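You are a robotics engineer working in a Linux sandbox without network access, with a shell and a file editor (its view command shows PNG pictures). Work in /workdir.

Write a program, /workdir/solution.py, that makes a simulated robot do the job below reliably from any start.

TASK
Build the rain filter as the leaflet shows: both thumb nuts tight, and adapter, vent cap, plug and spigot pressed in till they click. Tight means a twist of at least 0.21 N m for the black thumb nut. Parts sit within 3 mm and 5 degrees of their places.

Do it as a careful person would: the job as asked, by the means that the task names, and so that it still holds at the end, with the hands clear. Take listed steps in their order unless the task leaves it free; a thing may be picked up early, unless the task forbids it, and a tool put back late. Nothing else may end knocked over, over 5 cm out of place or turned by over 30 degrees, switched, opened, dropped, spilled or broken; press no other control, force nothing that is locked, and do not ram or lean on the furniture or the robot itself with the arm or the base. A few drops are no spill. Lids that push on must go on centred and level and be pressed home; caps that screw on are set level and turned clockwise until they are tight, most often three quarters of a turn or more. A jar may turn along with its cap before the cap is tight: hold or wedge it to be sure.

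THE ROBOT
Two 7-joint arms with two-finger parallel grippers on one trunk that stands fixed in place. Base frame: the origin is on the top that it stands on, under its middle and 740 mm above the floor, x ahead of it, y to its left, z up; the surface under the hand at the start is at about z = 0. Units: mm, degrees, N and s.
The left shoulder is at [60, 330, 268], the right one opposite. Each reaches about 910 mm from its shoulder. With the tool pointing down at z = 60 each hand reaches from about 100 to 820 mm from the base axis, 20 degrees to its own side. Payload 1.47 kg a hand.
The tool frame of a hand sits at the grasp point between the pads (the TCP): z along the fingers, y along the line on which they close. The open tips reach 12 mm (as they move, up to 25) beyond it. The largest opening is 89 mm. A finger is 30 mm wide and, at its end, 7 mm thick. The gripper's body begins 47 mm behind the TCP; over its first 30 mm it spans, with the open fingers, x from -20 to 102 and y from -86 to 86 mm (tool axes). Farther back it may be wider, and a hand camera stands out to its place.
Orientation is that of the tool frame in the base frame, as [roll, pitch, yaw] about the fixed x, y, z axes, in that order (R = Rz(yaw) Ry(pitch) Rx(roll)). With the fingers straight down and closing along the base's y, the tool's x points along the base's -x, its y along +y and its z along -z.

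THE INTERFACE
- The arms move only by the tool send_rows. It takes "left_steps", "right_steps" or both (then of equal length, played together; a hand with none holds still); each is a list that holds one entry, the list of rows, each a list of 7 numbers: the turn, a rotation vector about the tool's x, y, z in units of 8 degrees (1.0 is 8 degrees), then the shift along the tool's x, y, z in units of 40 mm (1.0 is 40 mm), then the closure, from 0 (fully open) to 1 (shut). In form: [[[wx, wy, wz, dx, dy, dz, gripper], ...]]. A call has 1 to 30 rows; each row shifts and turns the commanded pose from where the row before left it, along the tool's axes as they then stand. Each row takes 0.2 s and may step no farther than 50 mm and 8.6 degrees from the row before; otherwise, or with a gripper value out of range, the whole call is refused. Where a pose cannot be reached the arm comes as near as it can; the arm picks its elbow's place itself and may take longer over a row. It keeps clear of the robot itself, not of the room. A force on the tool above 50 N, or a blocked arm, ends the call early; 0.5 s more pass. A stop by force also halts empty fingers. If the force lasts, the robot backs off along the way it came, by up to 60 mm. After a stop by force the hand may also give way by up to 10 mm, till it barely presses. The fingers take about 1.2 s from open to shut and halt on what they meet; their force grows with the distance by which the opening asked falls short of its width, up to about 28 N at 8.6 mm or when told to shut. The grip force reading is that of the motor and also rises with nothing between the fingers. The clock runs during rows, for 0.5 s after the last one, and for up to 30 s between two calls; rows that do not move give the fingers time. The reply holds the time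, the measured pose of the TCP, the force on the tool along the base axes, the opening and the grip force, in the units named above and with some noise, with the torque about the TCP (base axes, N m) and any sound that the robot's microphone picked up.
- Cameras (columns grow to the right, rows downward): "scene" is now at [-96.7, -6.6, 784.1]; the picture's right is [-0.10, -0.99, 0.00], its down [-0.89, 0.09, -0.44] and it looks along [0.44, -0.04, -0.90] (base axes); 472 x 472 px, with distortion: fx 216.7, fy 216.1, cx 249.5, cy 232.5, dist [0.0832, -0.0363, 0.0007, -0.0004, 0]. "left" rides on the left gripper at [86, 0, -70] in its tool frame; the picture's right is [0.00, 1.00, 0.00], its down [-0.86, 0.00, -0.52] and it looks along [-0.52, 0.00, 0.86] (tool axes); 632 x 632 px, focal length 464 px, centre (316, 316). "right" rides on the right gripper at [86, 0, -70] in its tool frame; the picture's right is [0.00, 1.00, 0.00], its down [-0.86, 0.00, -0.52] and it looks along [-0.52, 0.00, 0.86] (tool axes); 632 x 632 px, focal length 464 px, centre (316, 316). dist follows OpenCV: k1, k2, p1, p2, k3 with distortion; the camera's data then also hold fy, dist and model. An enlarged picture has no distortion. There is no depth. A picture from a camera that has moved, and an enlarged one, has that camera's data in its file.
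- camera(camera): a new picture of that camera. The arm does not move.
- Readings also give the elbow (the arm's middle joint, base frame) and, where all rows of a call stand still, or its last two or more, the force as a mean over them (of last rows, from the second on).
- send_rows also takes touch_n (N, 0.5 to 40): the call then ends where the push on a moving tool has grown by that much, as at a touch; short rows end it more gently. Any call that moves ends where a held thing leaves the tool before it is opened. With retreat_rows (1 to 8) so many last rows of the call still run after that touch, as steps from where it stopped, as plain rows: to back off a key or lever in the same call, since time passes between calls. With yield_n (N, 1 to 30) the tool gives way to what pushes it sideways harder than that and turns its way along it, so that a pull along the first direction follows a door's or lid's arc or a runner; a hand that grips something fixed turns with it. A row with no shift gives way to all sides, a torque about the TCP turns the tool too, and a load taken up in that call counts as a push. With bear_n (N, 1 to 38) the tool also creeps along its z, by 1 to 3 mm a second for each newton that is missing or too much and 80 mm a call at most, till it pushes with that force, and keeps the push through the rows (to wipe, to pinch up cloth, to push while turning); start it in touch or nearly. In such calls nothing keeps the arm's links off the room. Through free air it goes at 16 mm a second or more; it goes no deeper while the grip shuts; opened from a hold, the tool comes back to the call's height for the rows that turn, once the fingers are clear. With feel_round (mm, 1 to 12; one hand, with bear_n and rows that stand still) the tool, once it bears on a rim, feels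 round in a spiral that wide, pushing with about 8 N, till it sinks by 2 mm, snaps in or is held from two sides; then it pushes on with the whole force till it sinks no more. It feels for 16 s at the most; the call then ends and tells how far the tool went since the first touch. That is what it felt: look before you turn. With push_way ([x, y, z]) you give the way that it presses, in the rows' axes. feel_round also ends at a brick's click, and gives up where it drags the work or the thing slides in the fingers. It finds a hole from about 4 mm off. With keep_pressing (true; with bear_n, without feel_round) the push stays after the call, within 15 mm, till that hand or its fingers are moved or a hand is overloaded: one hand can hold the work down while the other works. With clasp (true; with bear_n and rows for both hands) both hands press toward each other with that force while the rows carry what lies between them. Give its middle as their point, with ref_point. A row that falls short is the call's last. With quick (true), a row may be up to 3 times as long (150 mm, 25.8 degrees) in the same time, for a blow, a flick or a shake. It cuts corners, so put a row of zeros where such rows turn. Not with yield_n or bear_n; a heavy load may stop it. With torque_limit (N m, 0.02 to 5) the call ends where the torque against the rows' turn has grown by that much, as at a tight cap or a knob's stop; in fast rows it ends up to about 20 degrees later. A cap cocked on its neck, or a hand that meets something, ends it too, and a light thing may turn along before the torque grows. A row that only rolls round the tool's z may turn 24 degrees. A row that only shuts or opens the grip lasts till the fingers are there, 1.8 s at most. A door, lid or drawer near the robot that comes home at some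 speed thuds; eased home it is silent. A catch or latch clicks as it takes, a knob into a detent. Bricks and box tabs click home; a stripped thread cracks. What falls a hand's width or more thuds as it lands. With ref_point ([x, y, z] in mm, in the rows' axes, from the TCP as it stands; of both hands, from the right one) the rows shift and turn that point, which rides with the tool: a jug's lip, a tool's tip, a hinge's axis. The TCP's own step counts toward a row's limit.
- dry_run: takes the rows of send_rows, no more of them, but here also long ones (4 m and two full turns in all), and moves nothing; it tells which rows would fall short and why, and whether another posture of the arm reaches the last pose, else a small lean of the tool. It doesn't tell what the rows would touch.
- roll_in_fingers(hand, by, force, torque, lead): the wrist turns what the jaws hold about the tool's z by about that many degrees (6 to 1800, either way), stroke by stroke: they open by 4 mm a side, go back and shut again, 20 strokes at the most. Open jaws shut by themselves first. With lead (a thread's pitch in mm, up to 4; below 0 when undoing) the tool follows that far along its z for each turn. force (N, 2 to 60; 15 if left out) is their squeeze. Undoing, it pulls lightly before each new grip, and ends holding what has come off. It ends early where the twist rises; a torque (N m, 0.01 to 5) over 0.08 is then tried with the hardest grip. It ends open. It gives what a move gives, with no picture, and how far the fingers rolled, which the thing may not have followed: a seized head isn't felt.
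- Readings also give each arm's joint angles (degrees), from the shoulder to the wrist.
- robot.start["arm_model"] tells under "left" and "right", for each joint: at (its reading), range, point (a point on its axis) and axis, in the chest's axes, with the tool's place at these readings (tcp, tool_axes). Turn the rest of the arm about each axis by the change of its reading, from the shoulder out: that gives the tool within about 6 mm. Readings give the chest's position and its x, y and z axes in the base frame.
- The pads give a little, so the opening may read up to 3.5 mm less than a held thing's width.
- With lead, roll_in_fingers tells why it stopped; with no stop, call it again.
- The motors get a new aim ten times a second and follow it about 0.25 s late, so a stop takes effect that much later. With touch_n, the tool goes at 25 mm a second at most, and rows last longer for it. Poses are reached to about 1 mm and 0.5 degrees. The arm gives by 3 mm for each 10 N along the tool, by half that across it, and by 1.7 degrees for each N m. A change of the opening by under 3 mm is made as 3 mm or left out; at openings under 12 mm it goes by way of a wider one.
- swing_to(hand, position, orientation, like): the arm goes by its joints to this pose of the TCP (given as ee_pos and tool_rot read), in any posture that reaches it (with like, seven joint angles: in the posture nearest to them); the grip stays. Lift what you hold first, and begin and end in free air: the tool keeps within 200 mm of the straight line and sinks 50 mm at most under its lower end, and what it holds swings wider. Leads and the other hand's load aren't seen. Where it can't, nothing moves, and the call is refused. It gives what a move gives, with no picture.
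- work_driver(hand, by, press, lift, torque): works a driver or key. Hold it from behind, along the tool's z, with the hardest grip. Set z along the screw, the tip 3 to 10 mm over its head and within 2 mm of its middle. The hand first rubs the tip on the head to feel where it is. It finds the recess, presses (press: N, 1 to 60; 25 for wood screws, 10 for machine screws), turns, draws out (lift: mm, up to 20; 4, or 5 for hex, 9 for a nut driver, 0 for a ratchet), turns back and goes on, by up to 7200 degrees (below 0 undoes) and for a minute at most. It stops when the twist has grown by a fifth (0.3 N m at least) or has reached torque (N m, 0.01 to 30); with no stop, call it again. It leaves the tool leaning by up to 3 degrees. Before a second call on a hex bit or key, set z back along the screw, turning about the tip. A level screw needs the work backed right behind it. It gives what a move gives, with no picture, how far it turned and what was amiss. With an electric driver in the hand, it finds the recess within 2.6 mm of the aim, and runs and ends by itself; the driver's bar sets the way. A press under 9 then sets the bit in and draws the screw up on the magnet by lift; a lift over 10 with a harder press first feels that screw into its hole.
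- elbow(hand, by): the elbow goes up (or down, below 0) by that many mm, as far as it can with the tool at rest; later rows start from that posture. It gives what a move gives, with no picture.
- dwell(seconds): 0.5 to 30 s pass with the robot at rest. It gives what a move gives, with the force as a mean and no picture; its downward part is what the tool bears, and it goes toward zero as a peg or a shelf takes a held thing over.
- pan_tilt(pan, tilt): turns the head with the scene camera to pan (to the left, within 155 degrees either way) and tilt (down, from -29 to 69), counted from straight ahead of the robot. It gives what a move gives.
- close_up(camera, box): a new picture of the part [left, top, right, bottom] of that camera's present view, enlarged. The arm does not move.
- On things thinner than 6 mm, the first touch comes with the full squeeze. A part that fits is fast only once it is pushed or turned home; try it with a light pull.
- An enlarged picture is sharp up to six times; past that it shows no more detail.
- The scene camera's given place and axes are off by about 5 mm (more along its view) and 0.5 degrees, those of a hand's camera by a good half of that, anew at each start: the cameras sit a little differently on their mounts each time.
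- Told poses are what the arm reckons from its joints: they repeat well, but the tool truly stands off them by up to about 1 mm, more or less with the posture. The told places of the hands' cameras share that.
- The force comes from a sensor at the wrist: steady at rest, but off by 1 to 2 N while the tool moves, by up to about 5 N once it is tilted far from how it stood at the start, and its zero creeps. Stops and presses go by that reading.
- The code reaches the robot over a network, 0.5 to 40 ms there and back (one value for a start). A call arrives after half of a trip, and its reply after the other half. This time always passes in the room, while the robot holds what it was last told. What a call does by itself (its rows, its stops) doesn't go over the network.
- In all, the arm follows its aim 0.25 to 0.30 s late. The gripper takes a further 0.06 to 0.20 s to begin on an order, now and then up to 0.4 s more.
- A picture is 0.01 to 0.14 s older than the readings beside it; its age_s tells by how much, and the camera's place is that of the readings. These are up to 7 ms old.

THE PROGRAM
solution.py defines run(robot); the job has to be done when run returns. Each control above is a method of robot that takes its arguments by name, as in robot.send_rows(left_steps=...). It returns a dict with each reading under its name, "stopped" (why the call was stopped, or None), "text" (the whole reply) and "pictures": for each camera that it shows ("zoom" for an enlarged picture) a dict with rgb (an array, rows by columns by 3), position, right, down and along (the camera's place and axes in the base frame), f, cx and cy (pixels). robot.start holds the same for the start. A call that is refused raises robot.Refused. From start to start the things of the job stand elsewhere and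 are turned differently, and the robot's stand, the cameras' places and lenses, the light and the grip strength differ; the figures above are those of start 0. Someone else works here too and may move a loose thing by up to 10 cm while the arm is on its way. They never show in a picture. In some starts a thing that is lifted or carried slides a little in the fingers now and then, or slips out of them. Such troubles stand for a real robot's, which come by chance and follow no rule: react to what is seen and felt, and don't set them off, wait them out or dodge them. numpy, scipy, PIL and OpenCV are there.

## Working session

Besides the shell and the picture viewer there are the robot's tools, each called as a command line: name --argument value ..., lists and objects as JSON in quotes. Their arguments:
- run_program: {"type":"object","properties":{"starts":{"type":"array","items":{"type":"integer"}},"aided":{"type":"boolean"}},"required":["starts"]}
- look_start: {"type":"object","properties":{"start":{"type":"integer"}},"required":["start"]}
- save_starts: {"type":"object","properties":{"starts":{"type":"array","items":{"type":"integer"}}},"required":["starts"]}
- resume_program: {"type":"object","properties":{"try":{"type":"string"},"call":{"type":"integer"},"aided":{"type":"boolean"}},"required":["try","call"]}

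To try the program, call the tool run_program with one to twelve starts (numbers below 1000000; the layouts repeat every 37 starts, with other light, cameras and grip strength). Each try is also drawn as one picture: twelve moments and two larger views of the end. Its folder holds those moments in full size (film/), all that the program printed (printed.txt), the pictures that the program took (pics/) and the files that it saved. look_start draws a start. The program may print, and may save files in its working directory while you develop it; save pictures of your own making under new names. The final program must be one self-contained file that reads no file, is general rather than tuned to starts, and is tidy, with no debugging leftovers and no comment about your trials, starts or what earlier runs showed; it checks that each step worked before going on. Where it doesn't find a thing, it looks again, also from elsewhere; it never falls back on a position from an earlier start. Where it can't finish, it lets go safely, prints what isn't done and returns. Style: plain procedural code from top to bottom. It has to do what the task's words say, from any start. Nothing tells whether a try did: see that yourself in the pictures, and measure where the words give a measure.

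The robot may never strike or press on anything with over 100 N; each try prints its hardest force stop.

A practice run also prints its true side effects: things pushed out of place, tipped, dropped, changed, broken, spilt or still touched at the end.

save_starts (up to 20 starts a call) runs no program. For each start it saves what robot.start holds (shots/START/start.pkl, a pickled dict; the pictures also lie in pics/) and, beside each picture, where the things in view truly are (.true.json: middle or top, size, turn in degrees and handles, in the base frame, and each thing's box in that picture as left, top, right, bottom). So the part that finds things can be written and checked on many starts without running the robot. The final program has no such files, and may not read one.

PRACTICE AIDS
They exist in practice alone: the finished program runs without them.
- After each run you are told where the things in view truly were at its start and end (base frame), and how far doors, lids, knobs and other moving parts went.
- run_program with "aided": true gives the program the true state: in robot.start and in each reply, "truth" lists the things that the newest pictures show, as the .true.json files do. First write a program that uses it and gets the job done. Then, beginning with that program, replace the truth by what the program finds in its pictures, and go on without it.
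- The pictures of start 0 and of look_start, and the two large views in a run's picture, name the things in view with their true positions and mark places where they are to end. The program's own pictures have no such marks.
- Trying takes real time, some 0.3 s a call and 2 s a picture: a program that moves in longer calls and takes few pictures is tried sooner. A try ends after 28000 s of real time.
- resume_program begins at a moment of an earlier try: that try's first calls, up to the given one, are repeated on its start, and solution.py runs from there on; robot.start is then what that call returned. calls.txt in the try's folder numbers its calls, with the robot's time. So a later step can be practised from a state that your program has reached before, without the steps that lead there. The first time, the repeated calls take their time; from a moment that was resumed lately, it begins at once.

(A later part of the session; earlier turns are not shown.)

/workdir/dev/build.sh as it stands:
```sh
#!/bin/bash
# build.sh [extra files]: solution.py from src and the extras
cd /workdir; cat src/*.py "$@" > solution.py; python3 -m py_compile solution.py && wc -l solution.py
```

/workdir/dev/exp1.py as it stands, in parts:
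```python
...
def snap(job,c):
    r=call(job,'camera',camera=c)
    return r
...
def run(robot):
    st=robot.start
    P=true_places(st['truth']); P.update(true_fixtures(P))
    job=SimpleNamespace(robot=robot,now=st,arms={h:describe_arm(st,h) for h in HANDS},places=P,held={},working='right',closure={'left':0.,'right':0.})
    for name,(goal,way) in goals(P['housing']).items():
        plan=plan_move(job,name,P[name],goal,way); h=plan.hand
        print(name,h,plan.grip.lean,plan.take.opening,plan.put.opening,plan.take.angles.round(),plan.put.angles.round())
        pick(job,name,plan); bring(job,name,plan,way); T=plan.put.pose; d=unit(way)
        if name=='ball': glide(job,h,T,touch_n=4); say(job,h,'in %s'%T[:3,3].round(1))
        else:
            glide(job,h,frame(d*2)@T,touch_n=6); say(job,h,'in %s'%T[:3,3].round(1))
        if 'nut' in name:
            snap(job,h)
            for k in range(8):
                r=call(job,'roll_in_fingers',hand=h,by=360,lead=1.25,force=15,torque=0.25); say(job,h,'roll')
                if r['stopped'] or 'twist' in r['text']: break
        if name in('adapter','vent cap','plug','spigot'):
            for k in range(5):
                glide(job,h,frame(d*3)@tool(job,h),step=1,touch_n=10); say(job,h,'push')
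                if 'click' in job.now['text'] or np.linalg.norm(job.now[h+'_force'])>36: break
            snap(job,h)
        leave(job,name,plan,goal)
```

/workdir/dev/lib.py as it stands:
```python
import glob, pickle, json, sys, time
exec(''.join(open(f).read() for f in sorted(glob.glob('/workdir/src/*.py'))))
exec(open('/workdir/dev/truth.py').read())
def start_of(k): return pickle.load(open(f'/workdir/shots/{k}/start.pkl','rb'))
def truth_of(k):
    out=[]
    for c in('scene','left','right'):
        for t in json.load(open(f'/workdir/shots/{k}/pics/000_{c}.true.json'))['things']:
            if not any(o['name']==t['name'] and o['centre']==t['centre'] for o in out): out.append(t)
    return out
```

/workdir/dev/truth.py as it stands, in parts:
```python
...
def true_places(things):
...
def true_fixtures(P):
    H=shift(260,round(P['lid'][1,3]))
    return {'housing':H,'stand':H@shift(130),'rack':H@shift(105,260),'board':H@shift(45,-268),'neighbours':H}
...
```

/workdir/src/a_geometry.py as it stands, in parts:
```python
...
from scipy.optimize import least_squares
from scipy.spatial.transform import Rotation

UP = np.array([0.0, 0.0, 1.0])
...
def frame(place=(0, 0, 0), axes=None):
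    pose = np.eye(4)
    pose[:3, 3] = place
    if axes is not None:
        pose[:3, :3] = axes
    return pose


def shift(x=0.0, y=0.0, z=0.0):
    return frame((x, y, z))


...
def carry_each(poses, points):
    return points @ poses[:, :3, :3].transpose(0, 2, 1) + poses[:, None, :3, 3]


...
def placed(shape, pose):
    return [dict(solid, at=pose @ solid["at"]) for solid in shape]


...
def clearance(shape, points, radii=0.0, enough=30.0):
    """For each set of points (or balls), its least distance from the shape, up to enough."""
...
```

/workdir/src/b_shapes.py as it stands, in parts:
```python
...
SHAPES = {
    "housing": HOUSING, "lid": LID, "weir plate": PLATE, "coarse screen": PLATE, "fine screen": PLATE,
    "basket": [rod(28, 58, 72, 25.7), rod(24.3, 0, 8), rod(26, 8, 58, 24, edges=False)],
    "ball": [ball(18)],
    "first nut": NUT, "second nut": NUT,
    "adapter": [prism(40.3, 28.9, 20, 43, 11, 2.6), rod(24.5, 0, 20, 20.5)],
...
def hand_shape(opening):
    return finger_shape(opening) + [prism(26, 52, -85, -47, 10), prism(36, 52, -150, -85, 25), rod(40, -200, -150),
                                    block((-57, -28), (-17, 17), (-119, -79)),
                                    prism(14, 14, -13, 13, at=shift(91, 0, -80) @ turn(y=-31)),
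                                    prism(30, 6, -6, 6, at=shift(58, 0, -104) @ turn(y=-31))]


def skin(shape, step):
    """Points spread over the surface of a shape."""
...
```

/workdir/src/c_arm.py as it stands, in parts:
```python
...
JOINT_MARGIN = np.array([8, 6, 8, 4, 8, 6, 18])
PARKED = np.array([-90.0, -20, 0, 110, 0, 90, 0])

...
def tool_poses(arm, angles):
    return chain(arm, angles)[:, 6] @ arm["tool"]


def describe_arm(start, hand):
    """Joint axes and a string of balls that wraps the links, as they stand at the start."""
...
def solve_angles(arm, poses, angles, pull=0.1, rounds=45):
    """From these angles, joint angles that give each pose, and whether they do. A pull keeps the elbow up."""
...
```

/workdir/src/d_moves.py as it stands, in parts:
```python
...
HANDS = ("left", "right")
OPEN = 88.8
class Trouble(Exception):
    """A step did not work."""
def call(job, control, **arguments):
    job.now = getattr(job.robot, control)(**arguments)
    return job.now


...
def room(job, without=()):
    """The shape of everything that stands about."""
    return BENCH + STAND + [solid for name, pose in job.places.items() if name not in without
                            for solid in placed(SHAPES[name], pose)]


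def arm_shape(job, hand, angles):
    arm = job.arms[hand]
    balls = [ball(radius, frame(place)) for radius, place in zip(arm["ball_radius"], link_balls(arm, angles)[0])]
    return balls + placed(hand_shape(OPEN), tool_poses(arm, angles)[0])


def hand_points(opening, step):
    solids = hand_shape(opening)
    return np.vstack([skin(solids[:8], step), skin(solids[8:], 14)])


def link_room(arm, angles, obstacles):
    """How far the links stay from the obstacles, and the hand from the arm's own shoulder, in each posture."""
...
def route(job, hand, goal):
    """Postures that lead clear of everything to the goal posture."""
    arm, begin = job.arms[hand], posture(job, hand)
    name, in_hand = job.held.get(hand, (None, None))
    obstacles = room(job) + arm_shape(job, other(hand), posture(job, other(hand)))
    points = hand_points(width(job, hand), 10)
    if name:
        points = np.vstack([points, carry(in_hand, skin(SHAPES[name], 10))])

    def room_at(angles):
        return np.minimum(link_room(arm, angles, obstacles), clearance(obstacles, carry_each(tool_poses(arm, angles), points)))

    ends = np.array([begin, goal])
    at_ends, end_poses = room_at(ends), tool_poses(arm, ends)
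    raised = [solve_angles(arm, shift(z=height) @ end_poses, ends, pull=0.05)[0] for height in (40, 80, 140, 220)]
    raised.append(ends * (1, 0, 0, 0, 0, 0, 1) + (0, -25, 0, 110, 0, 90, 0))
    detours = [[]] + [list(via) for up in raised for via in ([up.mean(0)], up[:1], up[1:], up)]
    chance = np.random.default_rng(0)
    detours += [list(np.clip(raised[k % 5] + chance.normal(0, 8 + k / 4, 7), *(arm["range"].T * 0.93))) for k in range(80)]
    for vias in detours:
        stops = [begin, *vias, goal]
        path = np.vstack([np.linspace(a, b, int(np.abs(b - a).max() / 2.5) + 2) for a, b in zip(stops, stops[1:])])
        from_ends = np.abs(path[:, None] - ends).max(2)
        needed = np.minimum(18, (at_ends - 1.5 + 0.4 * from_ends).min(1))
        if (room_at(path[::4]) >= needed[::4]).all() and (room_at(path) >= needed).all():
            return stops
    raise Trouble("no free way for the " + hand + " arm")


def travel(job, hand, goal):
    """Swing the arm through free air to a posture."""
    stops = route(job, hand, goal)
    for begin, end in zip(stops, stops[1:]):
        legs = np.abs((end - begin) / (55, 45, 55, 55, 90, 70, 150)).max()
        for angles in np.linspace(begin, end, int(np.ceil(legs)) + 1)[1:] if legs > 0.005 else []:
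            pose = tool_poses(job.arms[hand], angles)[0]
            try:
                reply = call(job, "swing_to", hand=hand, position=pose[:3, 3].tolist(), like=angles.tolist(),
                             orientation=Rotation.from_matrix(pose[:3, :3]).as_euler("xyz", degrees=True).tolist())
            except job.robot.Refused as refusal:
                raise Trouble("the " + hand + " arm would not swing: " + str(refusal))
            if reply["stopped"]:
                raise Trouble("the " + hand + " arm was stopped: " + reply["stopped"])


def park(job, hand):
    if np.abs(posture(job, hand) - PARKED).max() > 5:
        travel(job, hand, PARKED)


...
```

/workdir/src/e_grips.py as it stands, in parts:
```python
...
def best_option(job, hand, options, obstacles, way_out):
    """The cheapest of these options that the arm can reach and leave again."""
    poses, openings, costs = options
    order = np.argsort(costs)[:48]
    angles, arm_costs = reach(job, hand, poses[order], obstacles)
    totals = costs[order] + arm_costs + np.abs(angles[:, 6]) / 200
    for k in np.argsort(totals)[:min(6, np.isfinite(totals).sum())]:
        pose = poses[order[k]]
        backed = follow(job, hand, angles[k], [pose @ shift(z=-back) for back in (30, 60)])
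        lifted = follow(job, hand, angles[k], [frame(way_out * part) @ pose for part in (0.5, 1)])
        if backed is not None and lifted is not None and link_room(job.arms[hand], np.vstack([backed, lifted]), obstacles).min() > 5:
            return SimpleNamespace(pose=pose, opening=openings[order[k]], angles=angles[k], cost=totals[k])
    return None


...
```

run_program --starts '[5]' --aided true

```text
start 5: the program crashed; ended at 12 s after 7 calls; force stops 0; side effects: none; picture: runs/008_start5/film.png
truly, at the start (base frame, mm): weir plate middle [365.0, 200.0, 44.0], turned -90.0 degrees; coarse screen middle [365.0, 158.0, 44.0], turned -90.0 degrees; fine screen middle [365.0, 242.0, 44.0], turned -90.0 degrees; leaf basket middle [103.0, 151.0, 36.0], turned 51.0 degrees; float ball middle [177.0, -227.0, 18.0], turned 172.0 degrees; filter lid middle [390.0, -60.0, 64.0], turned -90.0 degrees; black thumb nut middle [149.0, -147.0, 8.0], turned -138.0 degrees; black thumb nut middle [345.0, -459.0, 8.0], turned -24.0 degrees; downspout adapter middle [256.0, 248.0, 22.0], turned -159.0 degrees; vent cap middle [452.0, -238.0, 10.0], turned -128.0 degrees; drain plug middle [271.0, -313.0, 21.0], turned -87.0 degrees; hose spigot middle [233.0, -364.0, 25.0], turned -90.0 degrees; filter leaflet middle [617.0, -153.0, 133.0], turned -92.0 degrees
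truly, at the end (base frame, mm): weir plate middle [365.0, 200.0, 44.0], turned -90.0 degrees; coarse screen middle [365.0, 158.0, 44.0], turned -90.0 degrees; fine screen middle [365.0, 242.0, 44.0], turned -90.0 degrees; leaf basket middle [103.0, 151.0, 36.0], turned 51.0 degrees; float ball middle [177.0, -227.0, 18.0], turned 172.0 degrees; filter lid middle [390.0, -60.0, 64.0], turned -90.0 degrees; black thumb nut middle [149.0, -147.0, 8.0], turned -138.0 degrees; downspout adapter middle [256.0, 248.0, 22.0], turned -159.0 degrees; drain plug middle [271.0, -313.0, 21.0], turned -87.0 degrees; hose spigot middle [233.0, -364.0, 25.0], turned -90.0 degrees; folded crew t-shirt middle [358.0, 488.0, 29.0], turned -89.0 degrees; folded crew t-shirt middle [365.0, 491.0, 9.0], turned -91.0 degrees
basket right 0 78.0 62.0 [ 85.  15.  -0. 125.  -0.  40.   4.] [ 60.  -1.   0. 143.  -0.  39.  -0.]
   hover t=12.1 p=[102.4, 150.7, 136.9] rot=[180.0, 0.3, 81.1] F=[0.3, -0.2, 0.6] M=[0.03, 0.04, 0.0] w=78.0 g=0.1 q=[87, 9, -2, 122, 0, 50, 4] stop=None 
Traceback (most recent call last):
  File "solution.py", line 703, in run
    pick(job,name,plan); bring(job,name,plan,way); T=plan.put.pose; d=unit(way)
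    ~~~~^^^^^^^^^^^^^^^
  File "solution.py", line 678, in pick
    glide(job,h,take.pose@shift(z=-25)); settle(job,h,take.pose@shift(z=-25)); say(job,h,'settled %s'%(take.pose@shift(z=-25))[:3,3].round(1))
    ~~~~~^^^^^^^^^^^^^^^^^^^^^^^^^^^^^^
  File "solution.py", line 525, in glide
    return bool(send(job, hand, rows_to(tool(job, hand), pose, step), **options)["stopped"])
                                        ~~~~^^^^^^^^^^^
  File "solution.py", line 394, in tool
    return frame(job.now[hand + "_ee_pos"], Rotation.from_euler("xyz", job.now[hand + "_tool_rot"], degrees=True).as_matrix())
                 ~~~~~~~^^^^^^^^^^^^^^^^^^
KeyError: 'right_ee_pos'
```

```bash
cd /workdir; sed -i "s/    r=call(job,'camera',camera=c)/    r=job.robot.camera(camera=c)/" dev/exp1.py; dev/build.sh dev/truth.py dev/exp1.py
```

```text
717 solution.py
```

run_program --starts '[5]' --aided true

```text
start 5: the program crashed; ended at 44 s after 32 calls; force stops 0; side effects: none; picture: runs/009_start5/film.png
truly, at the start (base frame, mm): weir plate middle [365.0, 200.0, 44.0], turned -90.0 degrees; coarse screen middle [365.0, 158.0, 44.0], turned -90.0 degrees; fine screen middle [365.0, 242.0, 44.0], turned -90.0 degrees; leaf basket middle [103.0, 151.0, 36.0], turned 51.0 degrees; float ball middle [177.0, -227.0, 18.0], turned 172.0 degrees; filter lid middle [390.0, -60.0, 64.0], turned -90.0 degrees; black thumb nut middle [149.0, -147.0, 8.0], turned -138.0 degrees; black thumb nut middle [345.0, -459.0, 8.0], turned -24.0 degrees; downspout adapter middle [256.0, 248.0, 22.0], turned -159.0 degrees; vent cap middle [452.0, -238.0, 10.0], turned -128.0 degrees; drain plug middle [271.0, -313.0, 21.0], turned -87.0 degrees; hose spigot middle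 [233.0, -364.0, 25.0], turned -90.0 degrees; filter leaflet middle [617.0, -153.0, 133.0], turned -92.0 degrees
truly, at the end (base frame, mm): weir plate middle [365.0, 200.0, 44.0], turned -90.0 degrees; coarse screen middle [365.0, 158.0, 44.0], turned -90.0 degrees; fine screen middle [365.0, 242.0, 44.0], turned -90.0 degrees; leaf basket middle [260.0, 12.0, 56.0], turned 30.0 degrees; float ball middle [177.0, -227.0, 18.0], turned 172.0 degrees; filter lid middle [390.0, -60.0, 64.0], turned -90.0 degrees; black thumb nut middle [149.0, -147.0, 8.0], turned -138.0 degrees; black thumb nut middle [345.0, -459.0, 8.0], turned -24.0 degrees; downspout adapter middle [256.0, 248.0, 22.0], turned -159.0 degrees; vent cap middle [452.0, -238.0, 10.0], turned -128.0 degrees; drain plug middle [271.0, -313.0, 21.0], turned -87.0 degrees; hose spigot middle [233.0, -364.0, 25.0], turned -90.0 degrees; brass thumb nut middle [250.0, -685.0, 113.0], turned -90.0 degrees; tie bar middle [250.0, -770.0, 99.0], turned -90.0 degrees; steel roller middle [250.0, -685.0, 78.0], turned 90.0 degrees; steel roller middle [250.0, -770.0, 78.0], turned 90.0 degrees
=[0.0, -0.4, 0.8] M=[0.06, 0.01, 0.0] w=78.0 g=0.0 q=[86, 16, -2, 124, 1, 40, 3] stop=None right joints allow a turn about the tool's z of: [180.0, -220.0]
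   shut t=20.2 p=[103.3, 151.5, 76.3] rot=[-179.9, 0.3, 81.1] F=[0.1, -0.4, 0.6] M=[0.06, 0.01, 0.0] w=55.9 g=23.2 q=[86, 16, -2, 124, 1, 40, 3] stop=None right joints allow a turn about the tool's z of: [180.0, -220.0]
   lifted t=21.2 p=[103.6, 150.4, 120.8] rot=[-179.9, 0.4, 81.1] F=[-0.2, -0.2, 0.5] M=[0.04, -0.03, 0.0] w=55.9 g=23.4 q=[86, 11, -1, 123, 0, 47, 3] stop=None right joints allow a turn about the tool's z of: [170.0, -180.0]
   above t=29.6 p=[259.6, 11.6, 181.6] rot=[-179.9, -0.4, 60.0] F=[-0.2, -0.2, 0.2] M=[0.02, -0.04, -0.01] w=55.9 g=23.4 q=[58, -11, 1, 137, 0, 54, -1] stop=None right joints allow a turn about the tool's z of: [180.0, -180.0]
   in [260.   12.   96.7] t=33.7 p=[260.2, 12.4, 96.3] rot=[180.0, 0.1, 60.0] F=[0.1, -1.2, 3.5] M=[0.06, 0.13, 0.02] w=55.9 g=23.2 q=[58, -1, 2, 142, 0, 39, 0] stop=None right joints allow a turn about the tool's z of: [170.0, -170.0]
   open t=34.9 p=[260.1, 12.1, 95.3] rot=[180.0, 0.1, 60.0] F=[0.2, -0.2, 0.3] M=[0.02, 0.03, 0.0] w=62.1 g=0.0 q=[58, -1, 2, 143, 0, 39, 0] stop=None right joints allow a turn about the tool's z of: [170.0, -170.0]
   back t=36.0 p=[259.9, 11.4, 154.9] rot=[180.0, 0.1, 60.0] F=[0.0, 0.1, -0.2] M=[-0.02, -0.01, -0.01] w=62.1 g=0.0 q=[57, -8, 3, 139, 0, 50, -1] stop=None right joints allow a turn about the tool's z of: [180.0, -180.0]
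   truth [([260.0, 12.0, 56.0], 30.0, 0)] goal [260.  12.  20.]
ball left 0 58.0 48.0 [ 76.  30.   1. 113.   6.  31. -33.] [ 67.  21.   0. 118.   0.  41. -23.]
Traceback (most recent call last):
  File "solution.py", line 703, in run
    pick(job,name,plan); bring(job,name,plan,way); T=plan.put.pose; d=unit(way)
    ~~~~^^^^^^^^^^^^^^^
  File "solution.py", line 676, in pick
    travel(job,h,follow(job,h,take.angles,[take.pose@shift(z=-30),hover])[-1]); say(job,h,'hover')
    ~~~~~~^^^^^^^^^^^^^^^^^^^^^^^^^^^^^^^^^^^^^^^^^^^^^^^^^^^^^^^^^^^^^^^^^^^^
  File "solution.py", line 491, in travel
    stops = route(job, hand, goal)
  File "solution.py", line 486, in route
    raise Trouble("no free way for the " + hand + " arm")
<run_path>.Trouble: no free way for the left arm
```

```bash
cd /workdir; cat runs/009_start5/calls.txt | tail -20; cat > dev/t2.py <<'E'
exec(open('/workdir/dev/lib.py').read())
k=5
st=start_of(k); P=true_places(truth_of(k)); P.update(true_fixtures(P))
job=SimpleNamespace(now=dict(st),arms={h:describe_arm(st,h) for h in HANDS},places=P,held={},working='right')
job.now['left_joint angles']=PARKED; job.now['right_joint angles']=PARKED
ob=room(job)+arm_shape(job,'right',PARKED); arm=job.arms['left']
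goal=np.array([76,25,1,113,6,36,-33.])
path=np.linspace(PARKED,goal,20)
print(link_room(arm,path,ob).round()); print(clearance(ob,carry_each(tool_poses(arm,path),hand_points(58,10))).round()); print(tool_poses(arm,path)[:,:3,3].round())
print(route(job,'left',goal))
E
python3 dev/t2.py
```

```text
13 18.7 s send_rows
14 20.2 s send_rows
15 21.2 s send_rows
16 21.2 s camera
17 22.2 s swing_to
18 24.2 s swing_to
19 25.9 s swing_to
20 26.8 s send_rows
21 27.8 s send_rows
22 28.7 s send_rows
23 29.6 s send_rows
24 29.7 s camera
25 33.7 s send_rows
26 34.9 s send_rows
27 36.0 s send_rows
28 36.0 s camera
29 38.4 s swing_to
30 40.0 s swing_to
31 42.5 s swing_to
32 44.4 s send_rows
[30. 30. 30. 30. 30. 30. 30. 30. 30. 30. 30. 30. 30. 30. 30. 30. 30. 30.
 30. 30.]
[30. 30. 30. 30. 30. 30. 30. 30. 30. 30. 30. 30. 30. 30. 30. 30. 30. -2.
 -1. 21.]
[[  60.  698.  392.]
 [ 120.  710.  379.]
 [ 183.  711.  366.]
 [ 248.  701.  352.]
 [ 312.  679.  337.]
 [ 373.  646.  322.]
 [ 428.  602.  306.]
 [ 477.  547.  290.]
 [ 517.  484.  273.]
 [ 546.  414.  256.]
 [ 564.  339.  239.]
 [ 568.  260.  221.]
 [ 560.  181.  203.]
 [ 539.  102.  185.]
 [ 504.   28.  167.]
 [ 457.  -40.  148.]
 [ 400. -101.  129.]
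 [ 333. -152.  110.]
 [ 258. -191.   91.]
 [ 177. -218.   72.]]Traceback (most recent call last):
  File "/workdir/dev/t2.py", line 10, in <module>
    print(route(job,'left',goal))
          ~~~~~^^^^^^^^^^^^^^^^^
  File "<string>", line 486, in route
Trouble: no free way for the left arm
```

```bash
cd /workdir; cat >> dev/t2.py <<'E'
E
sed -i 's/^print(route.*//' dev/t2.py; cat >> dev/t2.py <<'E'
ends=np.array([PARKED,goal]); T=tool_poses(arm,ends)
up=solve_angles(arm,shift(z=140)@T,ends,pull=0.05); print(up)
path=np.linspace(up[0][1],goal,10)
print(link_room(arm,path,ob).round()); print(clearance(ob,carry_each(tool_poses(arm,path),hand_points(58,10))).round()); print(tool_poses(arm,path)[:,:3,3].round())
for n in P: print(n,clearance(placed(SHAPES[n],P[n]),carry_each(tool_poses(arm,path),hand_points(58,10))).round())
E
python3 dev/t2.py | tail -36
```

```text
(array([[-8.99961290e+01, -7.71787893e+00, -2.02686472e-03,
         7.30503848e+01, -1.53425464e-03,  1.14667494e+02,
         4.90207773e-04],
       [ 7.63440248e+01,  1.34434316e+01,  2.36649255e-01,
         1.04533796e+02,  4.73530960e+00,  5.59813049e+01,
        -3.10849170e+01]]), array([ True,  True]))
[29. 26. 24. 25. 27. 28. 30. 30. 30. 30.]
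[-36. -38. -29. -31. -21.  -7.   7.  22.  26.  21.]
[[ 177. -218.  212.]
 [ 177. -220.  196.]
 [ 178. -221.  180.]
 [ 178. -223.  164.]
 [ 178. -223.  149.]
 [ 178. -223.  133.]
 [ 178. -223.  117.]
 [ 178. -221.  102.]
 [ 177. -220.   87.]
 [ 177. -218.   72.]]
weir plate [30. 30. 30. 30. 30. 30. 30. 30. 30. 30.]
coarse screen [30. 30. 30. 30. 30. 30. 30. 30. 30. 30.]
fine screen [30. 30. 30. 30. 30. 30. 30. 30. 30. 30.]
basket [30. 30. 30. 30. 30. 30. 30. 30. 30. 30.]
ball [30. 30. 30. 30. 30. 30. 30. 30. 30. 24.]
lid [30. 30. 30. 30. 30. 30. 30. 30. 30. 30.]
first nut [30. 30. 30. 30. 30. 30. 30. 30. 30. 30.]
second nut [30. 30. 30. 30. 30. 30. 30. 30. 30. 30.]
adapter [30. 30. 30. 30. 30. 30. 30. 30. 30. 30.]
vent cap [30. 30. 30. 30. 30. 30. 30. 30. 30. 30.]
plug [30. 30. 30. 30. 30. 30. 30. 30. 30. 30.]
spigot [30. 30. 30. 30. 30. 30. 30. 30. 30. 30.]
leaflet [30. 30. 30. 30. 30. 30. 30. 30. 30. 30.]
housing [30. 30. 30. 30. 30. 30. 30. 30. 26. 21.]
stand [30. 30. 30. 30. 30. 30. 30. 30. 30. 30.]
rack [30. 30. 30. 30. 30. 30. 30. 30. 30. 30.]
board [30. 30. 30. 30. 30. 30. 30. 30. 30. 30.]
neighbours [30. 30. 30. 30. 30. 30. 30. 30. 30. 30.]
```

View /workdir/runs/009_start5/film.png

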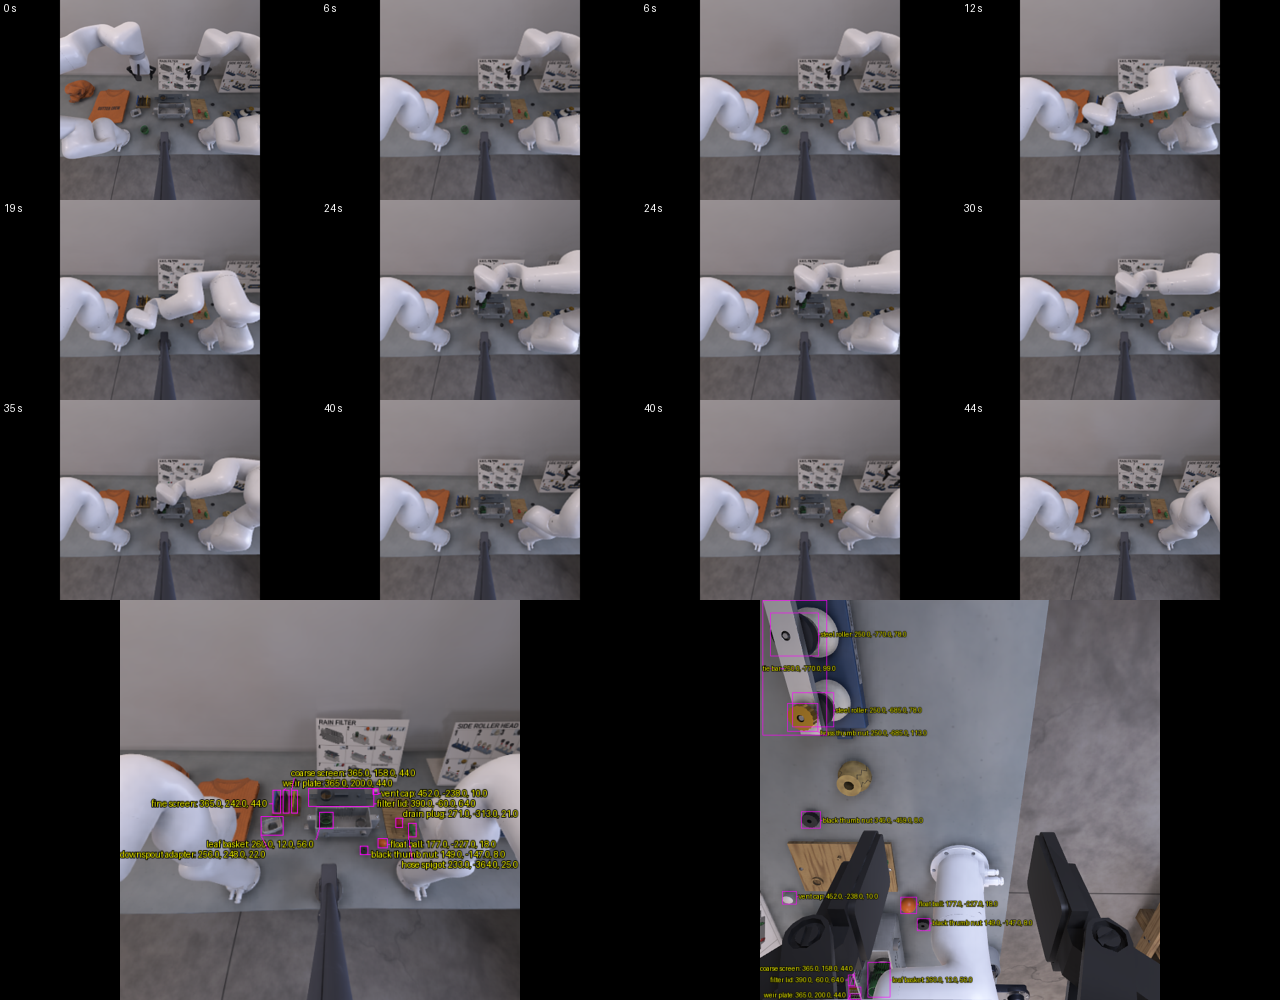

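```bash
cd /workdir; python3 - <<'E'
s=open('src/d_moves.py').read()
a=s.index("    ends = np.array([begin, goal])"); b=s.index("def travel")
s=s[:a]+'''    ends = np.array([begin, goal])
    at_ends, end_poses = room_at(ends), tool_poses(arm, ends)

    def free(angles):
        return room_at(angles) >= np.minimum(18, (at_ends - 1.5 + 0.4 * np.abs(angles[:, None] - ends).max(2)).min(1))

    def open_way(a, b):
        path = np.linspace(a, b, int(np.abs((b - a) * JOINT_WEIGHT).max() / 1.5) + 2)
        return free(path[::5]).all() and free(path).all()

    if open_way(begin, goal):
        return ends
    near = [shift(z=height) @ end_poses for height in (35, 70, 130, 220)] + [end_poses @ shift(z=-back) for back in (40, 90)]
    stops = [solve_angles(arm, poses, ends, pull=0.05)[0] for poses in near] + [ends * (1, 0, 0, 0, 0, 0, 1) + PARKED * (0, 1, 1, 1, 1, 1, 0)]
    stops = np.vstack(stops + [pair.mean(0) for pair in stops])
    stray = np.tile(stops, (4, 1)) + np.random.default_rng(0).normal(0, 7, (4 * len(stops), 7)) / JOINT_WEIGHT
    stops = np.vstack([stops, np.clip(stray, *(arm["range"].T * 0.93))])
    stops = np.vstack([ends, stops[free(stops)]])
    lengths, known = np.linalg.norm((stops[:, None] - stops) * JOINT_WEIGHT, axis=2) + 12, set()
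    for attempt in range(500):
        before = dijkstra(lengths, indices=1, return_predecessors=True)[1]
        order = [0]
        while before[order[-1]] >= 0:
            order.append(before[order[-1]])
        if len(order) == 1:
            break
        for a, b in set(zip(order, order[1:])) - known:
            if not open_way(stops[a], stops[b]):
                lengths[a, b] = lengths[b, a] = 0
                break
            known.add((a, b))
        else:
            return stops[order]
    raise Trouble("no free way for the " + hand + " arm")


'''+s[b:]
open('src/d_moves.py','w').write(s)
s=open('src/a_geometry.py').read()
s=s.replace("from scipy.spatial","from scipy.sparse.csgraph import dijkstra\nfrom scipy.spatial")
open('src/a_geometry.py','w').write(s)
s=open('src/c_arm.py').read()
s=s.replace("PARKED = np.array([-90.0,","JOINT_WEIGHT = np.array([1, 1.2, 0.8, 0.8, 0.5, 0.5, 0.25])\nPARKED = np.array([-150.0,")
open('src/c_arm.py','w').write(s)
s=open('src/e_grips.py').read()
s=s.replace('''        if backed is not None and lifted is not None and link_room(job.arms[hand], np.vstack([backed, lifted]), obstacles).min() > 5:
''','''        if backed is None or lifted is None or link_room(job.arms[hand], np.vstack([backed, lifted]), obstacles).min() < 5:
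            continue
        passed = np.array([pose, pose @ shift(z=-60), frame(way_out) @ pose, frame(way_out + 50 * UP) @ pose])
        if clearance(obstacles, carry_each(passed, skin(hand_shape(OPEN)[8:], 14)), enough=5).min() > 3:
''')
open('src/e_grips.py','w').write(s)
s=open('dev/exp1.py').read()
s=s.replace("    for name,(goal,way) in goals","    for pan in(150,-150,-6):\n        call(job,'pan_tilt',pan=pan,tilt=30 if pan!=-6 else 60); snap(job,'scene')\n    for name,(goal,way) in goals")
open('dev/exp1.py','w').write(s)
E
dev/build.sh dev/truth.py dev/exp1.py
```

```text
743 solution.py
```

run_program --starts '[5]' --aided true

```text
start 5: the program ran to its end; ended at 767 s after 349 calls; force stops 0; side effects: none; picture: runs/010_start5/film.png
truly, at the start (base frame, mm): weir plate middle [365.0, 200.0, 44.0], turned -90.0 degrees; coarse screen middle [365.0, 158.0, 44.0], turned -90.0 degrees; fine screen middle [365.0, 242.0, 44.0], turned -90.0 degrees; leaf basket middle [103.0, 151.0, 36.0], turned 51.0 degrees; float ball middle [177.0, -227.0, 18.0], turned 172.0 degrees; filter lid middle [390.0, -60.0, 64.0], turned -90.0 degrees; black thumb nut middle [149.0, -147.0, 8.0], turned -138.0 degrees; black thumb nut middle [345.0, -459.0, 8.0], turned -24.0 degrees; downspout adapter middle [256.0, 248.0, 22.0], turned -159.0 degrees; vent cap middle [452.0, -238.0, 10.0], turned -128.0 degrees; drain plug middle [271.0, -313.0, 21.0], turned -87.0 degrees; hose spigot middle [233.0, -364.0, 25.0], turned -90.0 degrees; filter leaflet middle [617.0, -153.0, 133.0], turned -92.0 degrees
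truly, at the end (base frame, mm): leaf basket middle [261.0, 12.0, 56.0], turned 30.0 degrees; filter lid middle [260.0, -60.0, 109.0], turned -90.0 degrees; black thumb nut middle [260.0, 78.0, 108.0], turned -90.0 degrees; black thumb nut middle [260.0, -198.0, 108.0], turned 80.0 degrees; downspout adapter middle [260.0, 12.0, 125.0], turned 90.0 degrees; drain plug middle [194.0, 12.0, 42.0], turned -90.0 degrees; hose spigot middle [183.0, -142.0, 60.0], turned -90.0 degrees; filter leaflet middle [617.0, -153.0, 133.0], turned -92.0 degrees; cracked roller middle [245.0, -550.0, 20.0], turned -90.0 degrees
 rot=[164.7, -0.1, -0.2] F=[0.3, -0.5, -0.1] M=[0.07, 0.06, 0.0] w=24.8 g=22.2 q=[75, 50, 1, 79, 5, 36, 72] stop=None left joints allow a turn about the tool's z of: [150.0, -120.0]
   lifted t=749.5 p=[226.6, -359.7, 86.9] rot=[164.8, -0.1, -0.2] F=[0.4, -0.2, -0.6] M=[0.05, 0.08, 0.0] w=24.8 g=21.7 q=[75, 46, 1, 79, 4, 41, 72] stop=None left joints allow a turn about the tool's z of: [160.0, -120.0]
   above t=755.6 p=[154.1, -142.2, 76.9] rot=[-179.9, -0.2, -0.1] F=[0.5, -0.5, -0.3] M=[0.09, 0.09, 0.01] w=24.8 g=21.8 q=[76, 15, 2, 125, -1, 40, 80] stop=None left joints allow a turn about the tool's z of: [290.0, -100.0]
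   in [ 179.  -142.    76.9] t=757.3 p=[177.3, -141.7, 76.5] rot=[-179.8, 0.1, 0.1] F=[-3.7, -1.3, -0.9] M=[0.03, 0.17, -0.02] w=24.8 g=21.4 q=[74, 16, 2, 124, -1, 40, 76] stop=None left joints allow a turn about the tool's z of: [290.0, -130.0]
   push t=758.6 p=[177.4, -142.0, 76.5] rot=[-179.6, 0.3, 0.0] F=[-8.5, 0.6, 0.2] M=[0.09, 0.17, 0.03] w=24.8 g=20.5 q=[74, 16, 2, 124, 0, 41, 76] stop=None left joints allow a turn about the tool's z of: [290.0, -130.0]
   push t=760.0 p=[177.5, -142.1, 76.3] rot=[-179.6, 0.4, -0.3] F=[-12.8, 0.5, 0.5] M=[0.04, 0.24, 0.05] w=24.8 g=21.2 q=[74, 16, 2, 124, 0, 41, 76] stop=None left joints allow a turn about the tool's z of: [290.0, -130.0]
   push t=761.3 p=[177.5, -142.2, 76.2] rot=[-179.5, 0.5, -0.3] F=[-15.8, 2.0, 2.0] M=[0.06, 0.23, 0.1] w=24.8 g=21.5 q=[74, 16, 2, 124, 0, 41, 76] stop=None left joints allow a turn about the tool's z of: [290.0, -110.0]
   push t=762.7 p=[177.7, -142.0, 76.3] rot=[-179.6, 0.7, -0.6] F=[-20.2, 1.2, 2.1] M=[0.07, 0.3, 0.09] w=24.8 g=21.5 q=[74, 16, 2, 124, 0, 41, 75] stop=None left joints allow a turn about the tool's z of: [290.0, -110.0]
   push t=764.1 p=[177.8, -141.8, 76.4] rot=[-179.5, 0.9, -0.8] F=[-24.8, 2.7, 3.3] M=[0.09, 0.36, 0.12] w=24.8 g=21.3 q=[74, 16, 2, 123, 0, 41, 75] stop=None left joints allow a turn about the tool's z of: [290.0, -110.0]
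   open t=766.1 p=[177.3, -141.6, 76.4] rot=[-179.6, 0.9, -0.8] F=[0.6, -0.1, 0.2] M=[0.03, 0.09, 0.01] w=38.0 g=0.0 q=[74, 16, 2, 124, 0, 41, 75] stop=None left joints allow a turn about the tool's z of: [290.0, -130.0]
   back t=767.3 p=[194.5, -141.6, 137.2] rot=[179.9, 0.0, 0.2] F=[0.5, 0.0, -0.3] M=[0.02, 0.09, 0.02] w=38.0 g=0.1 q=[72, 10, 2, 120, 0, 49, 75] stop=None left joints allow a turn about the tool's z of: [250.0, -100.0]
   truth [([183.0, -142.0, 60.0], -90.0, 90)] goal [ 199. -142.   60.]
```

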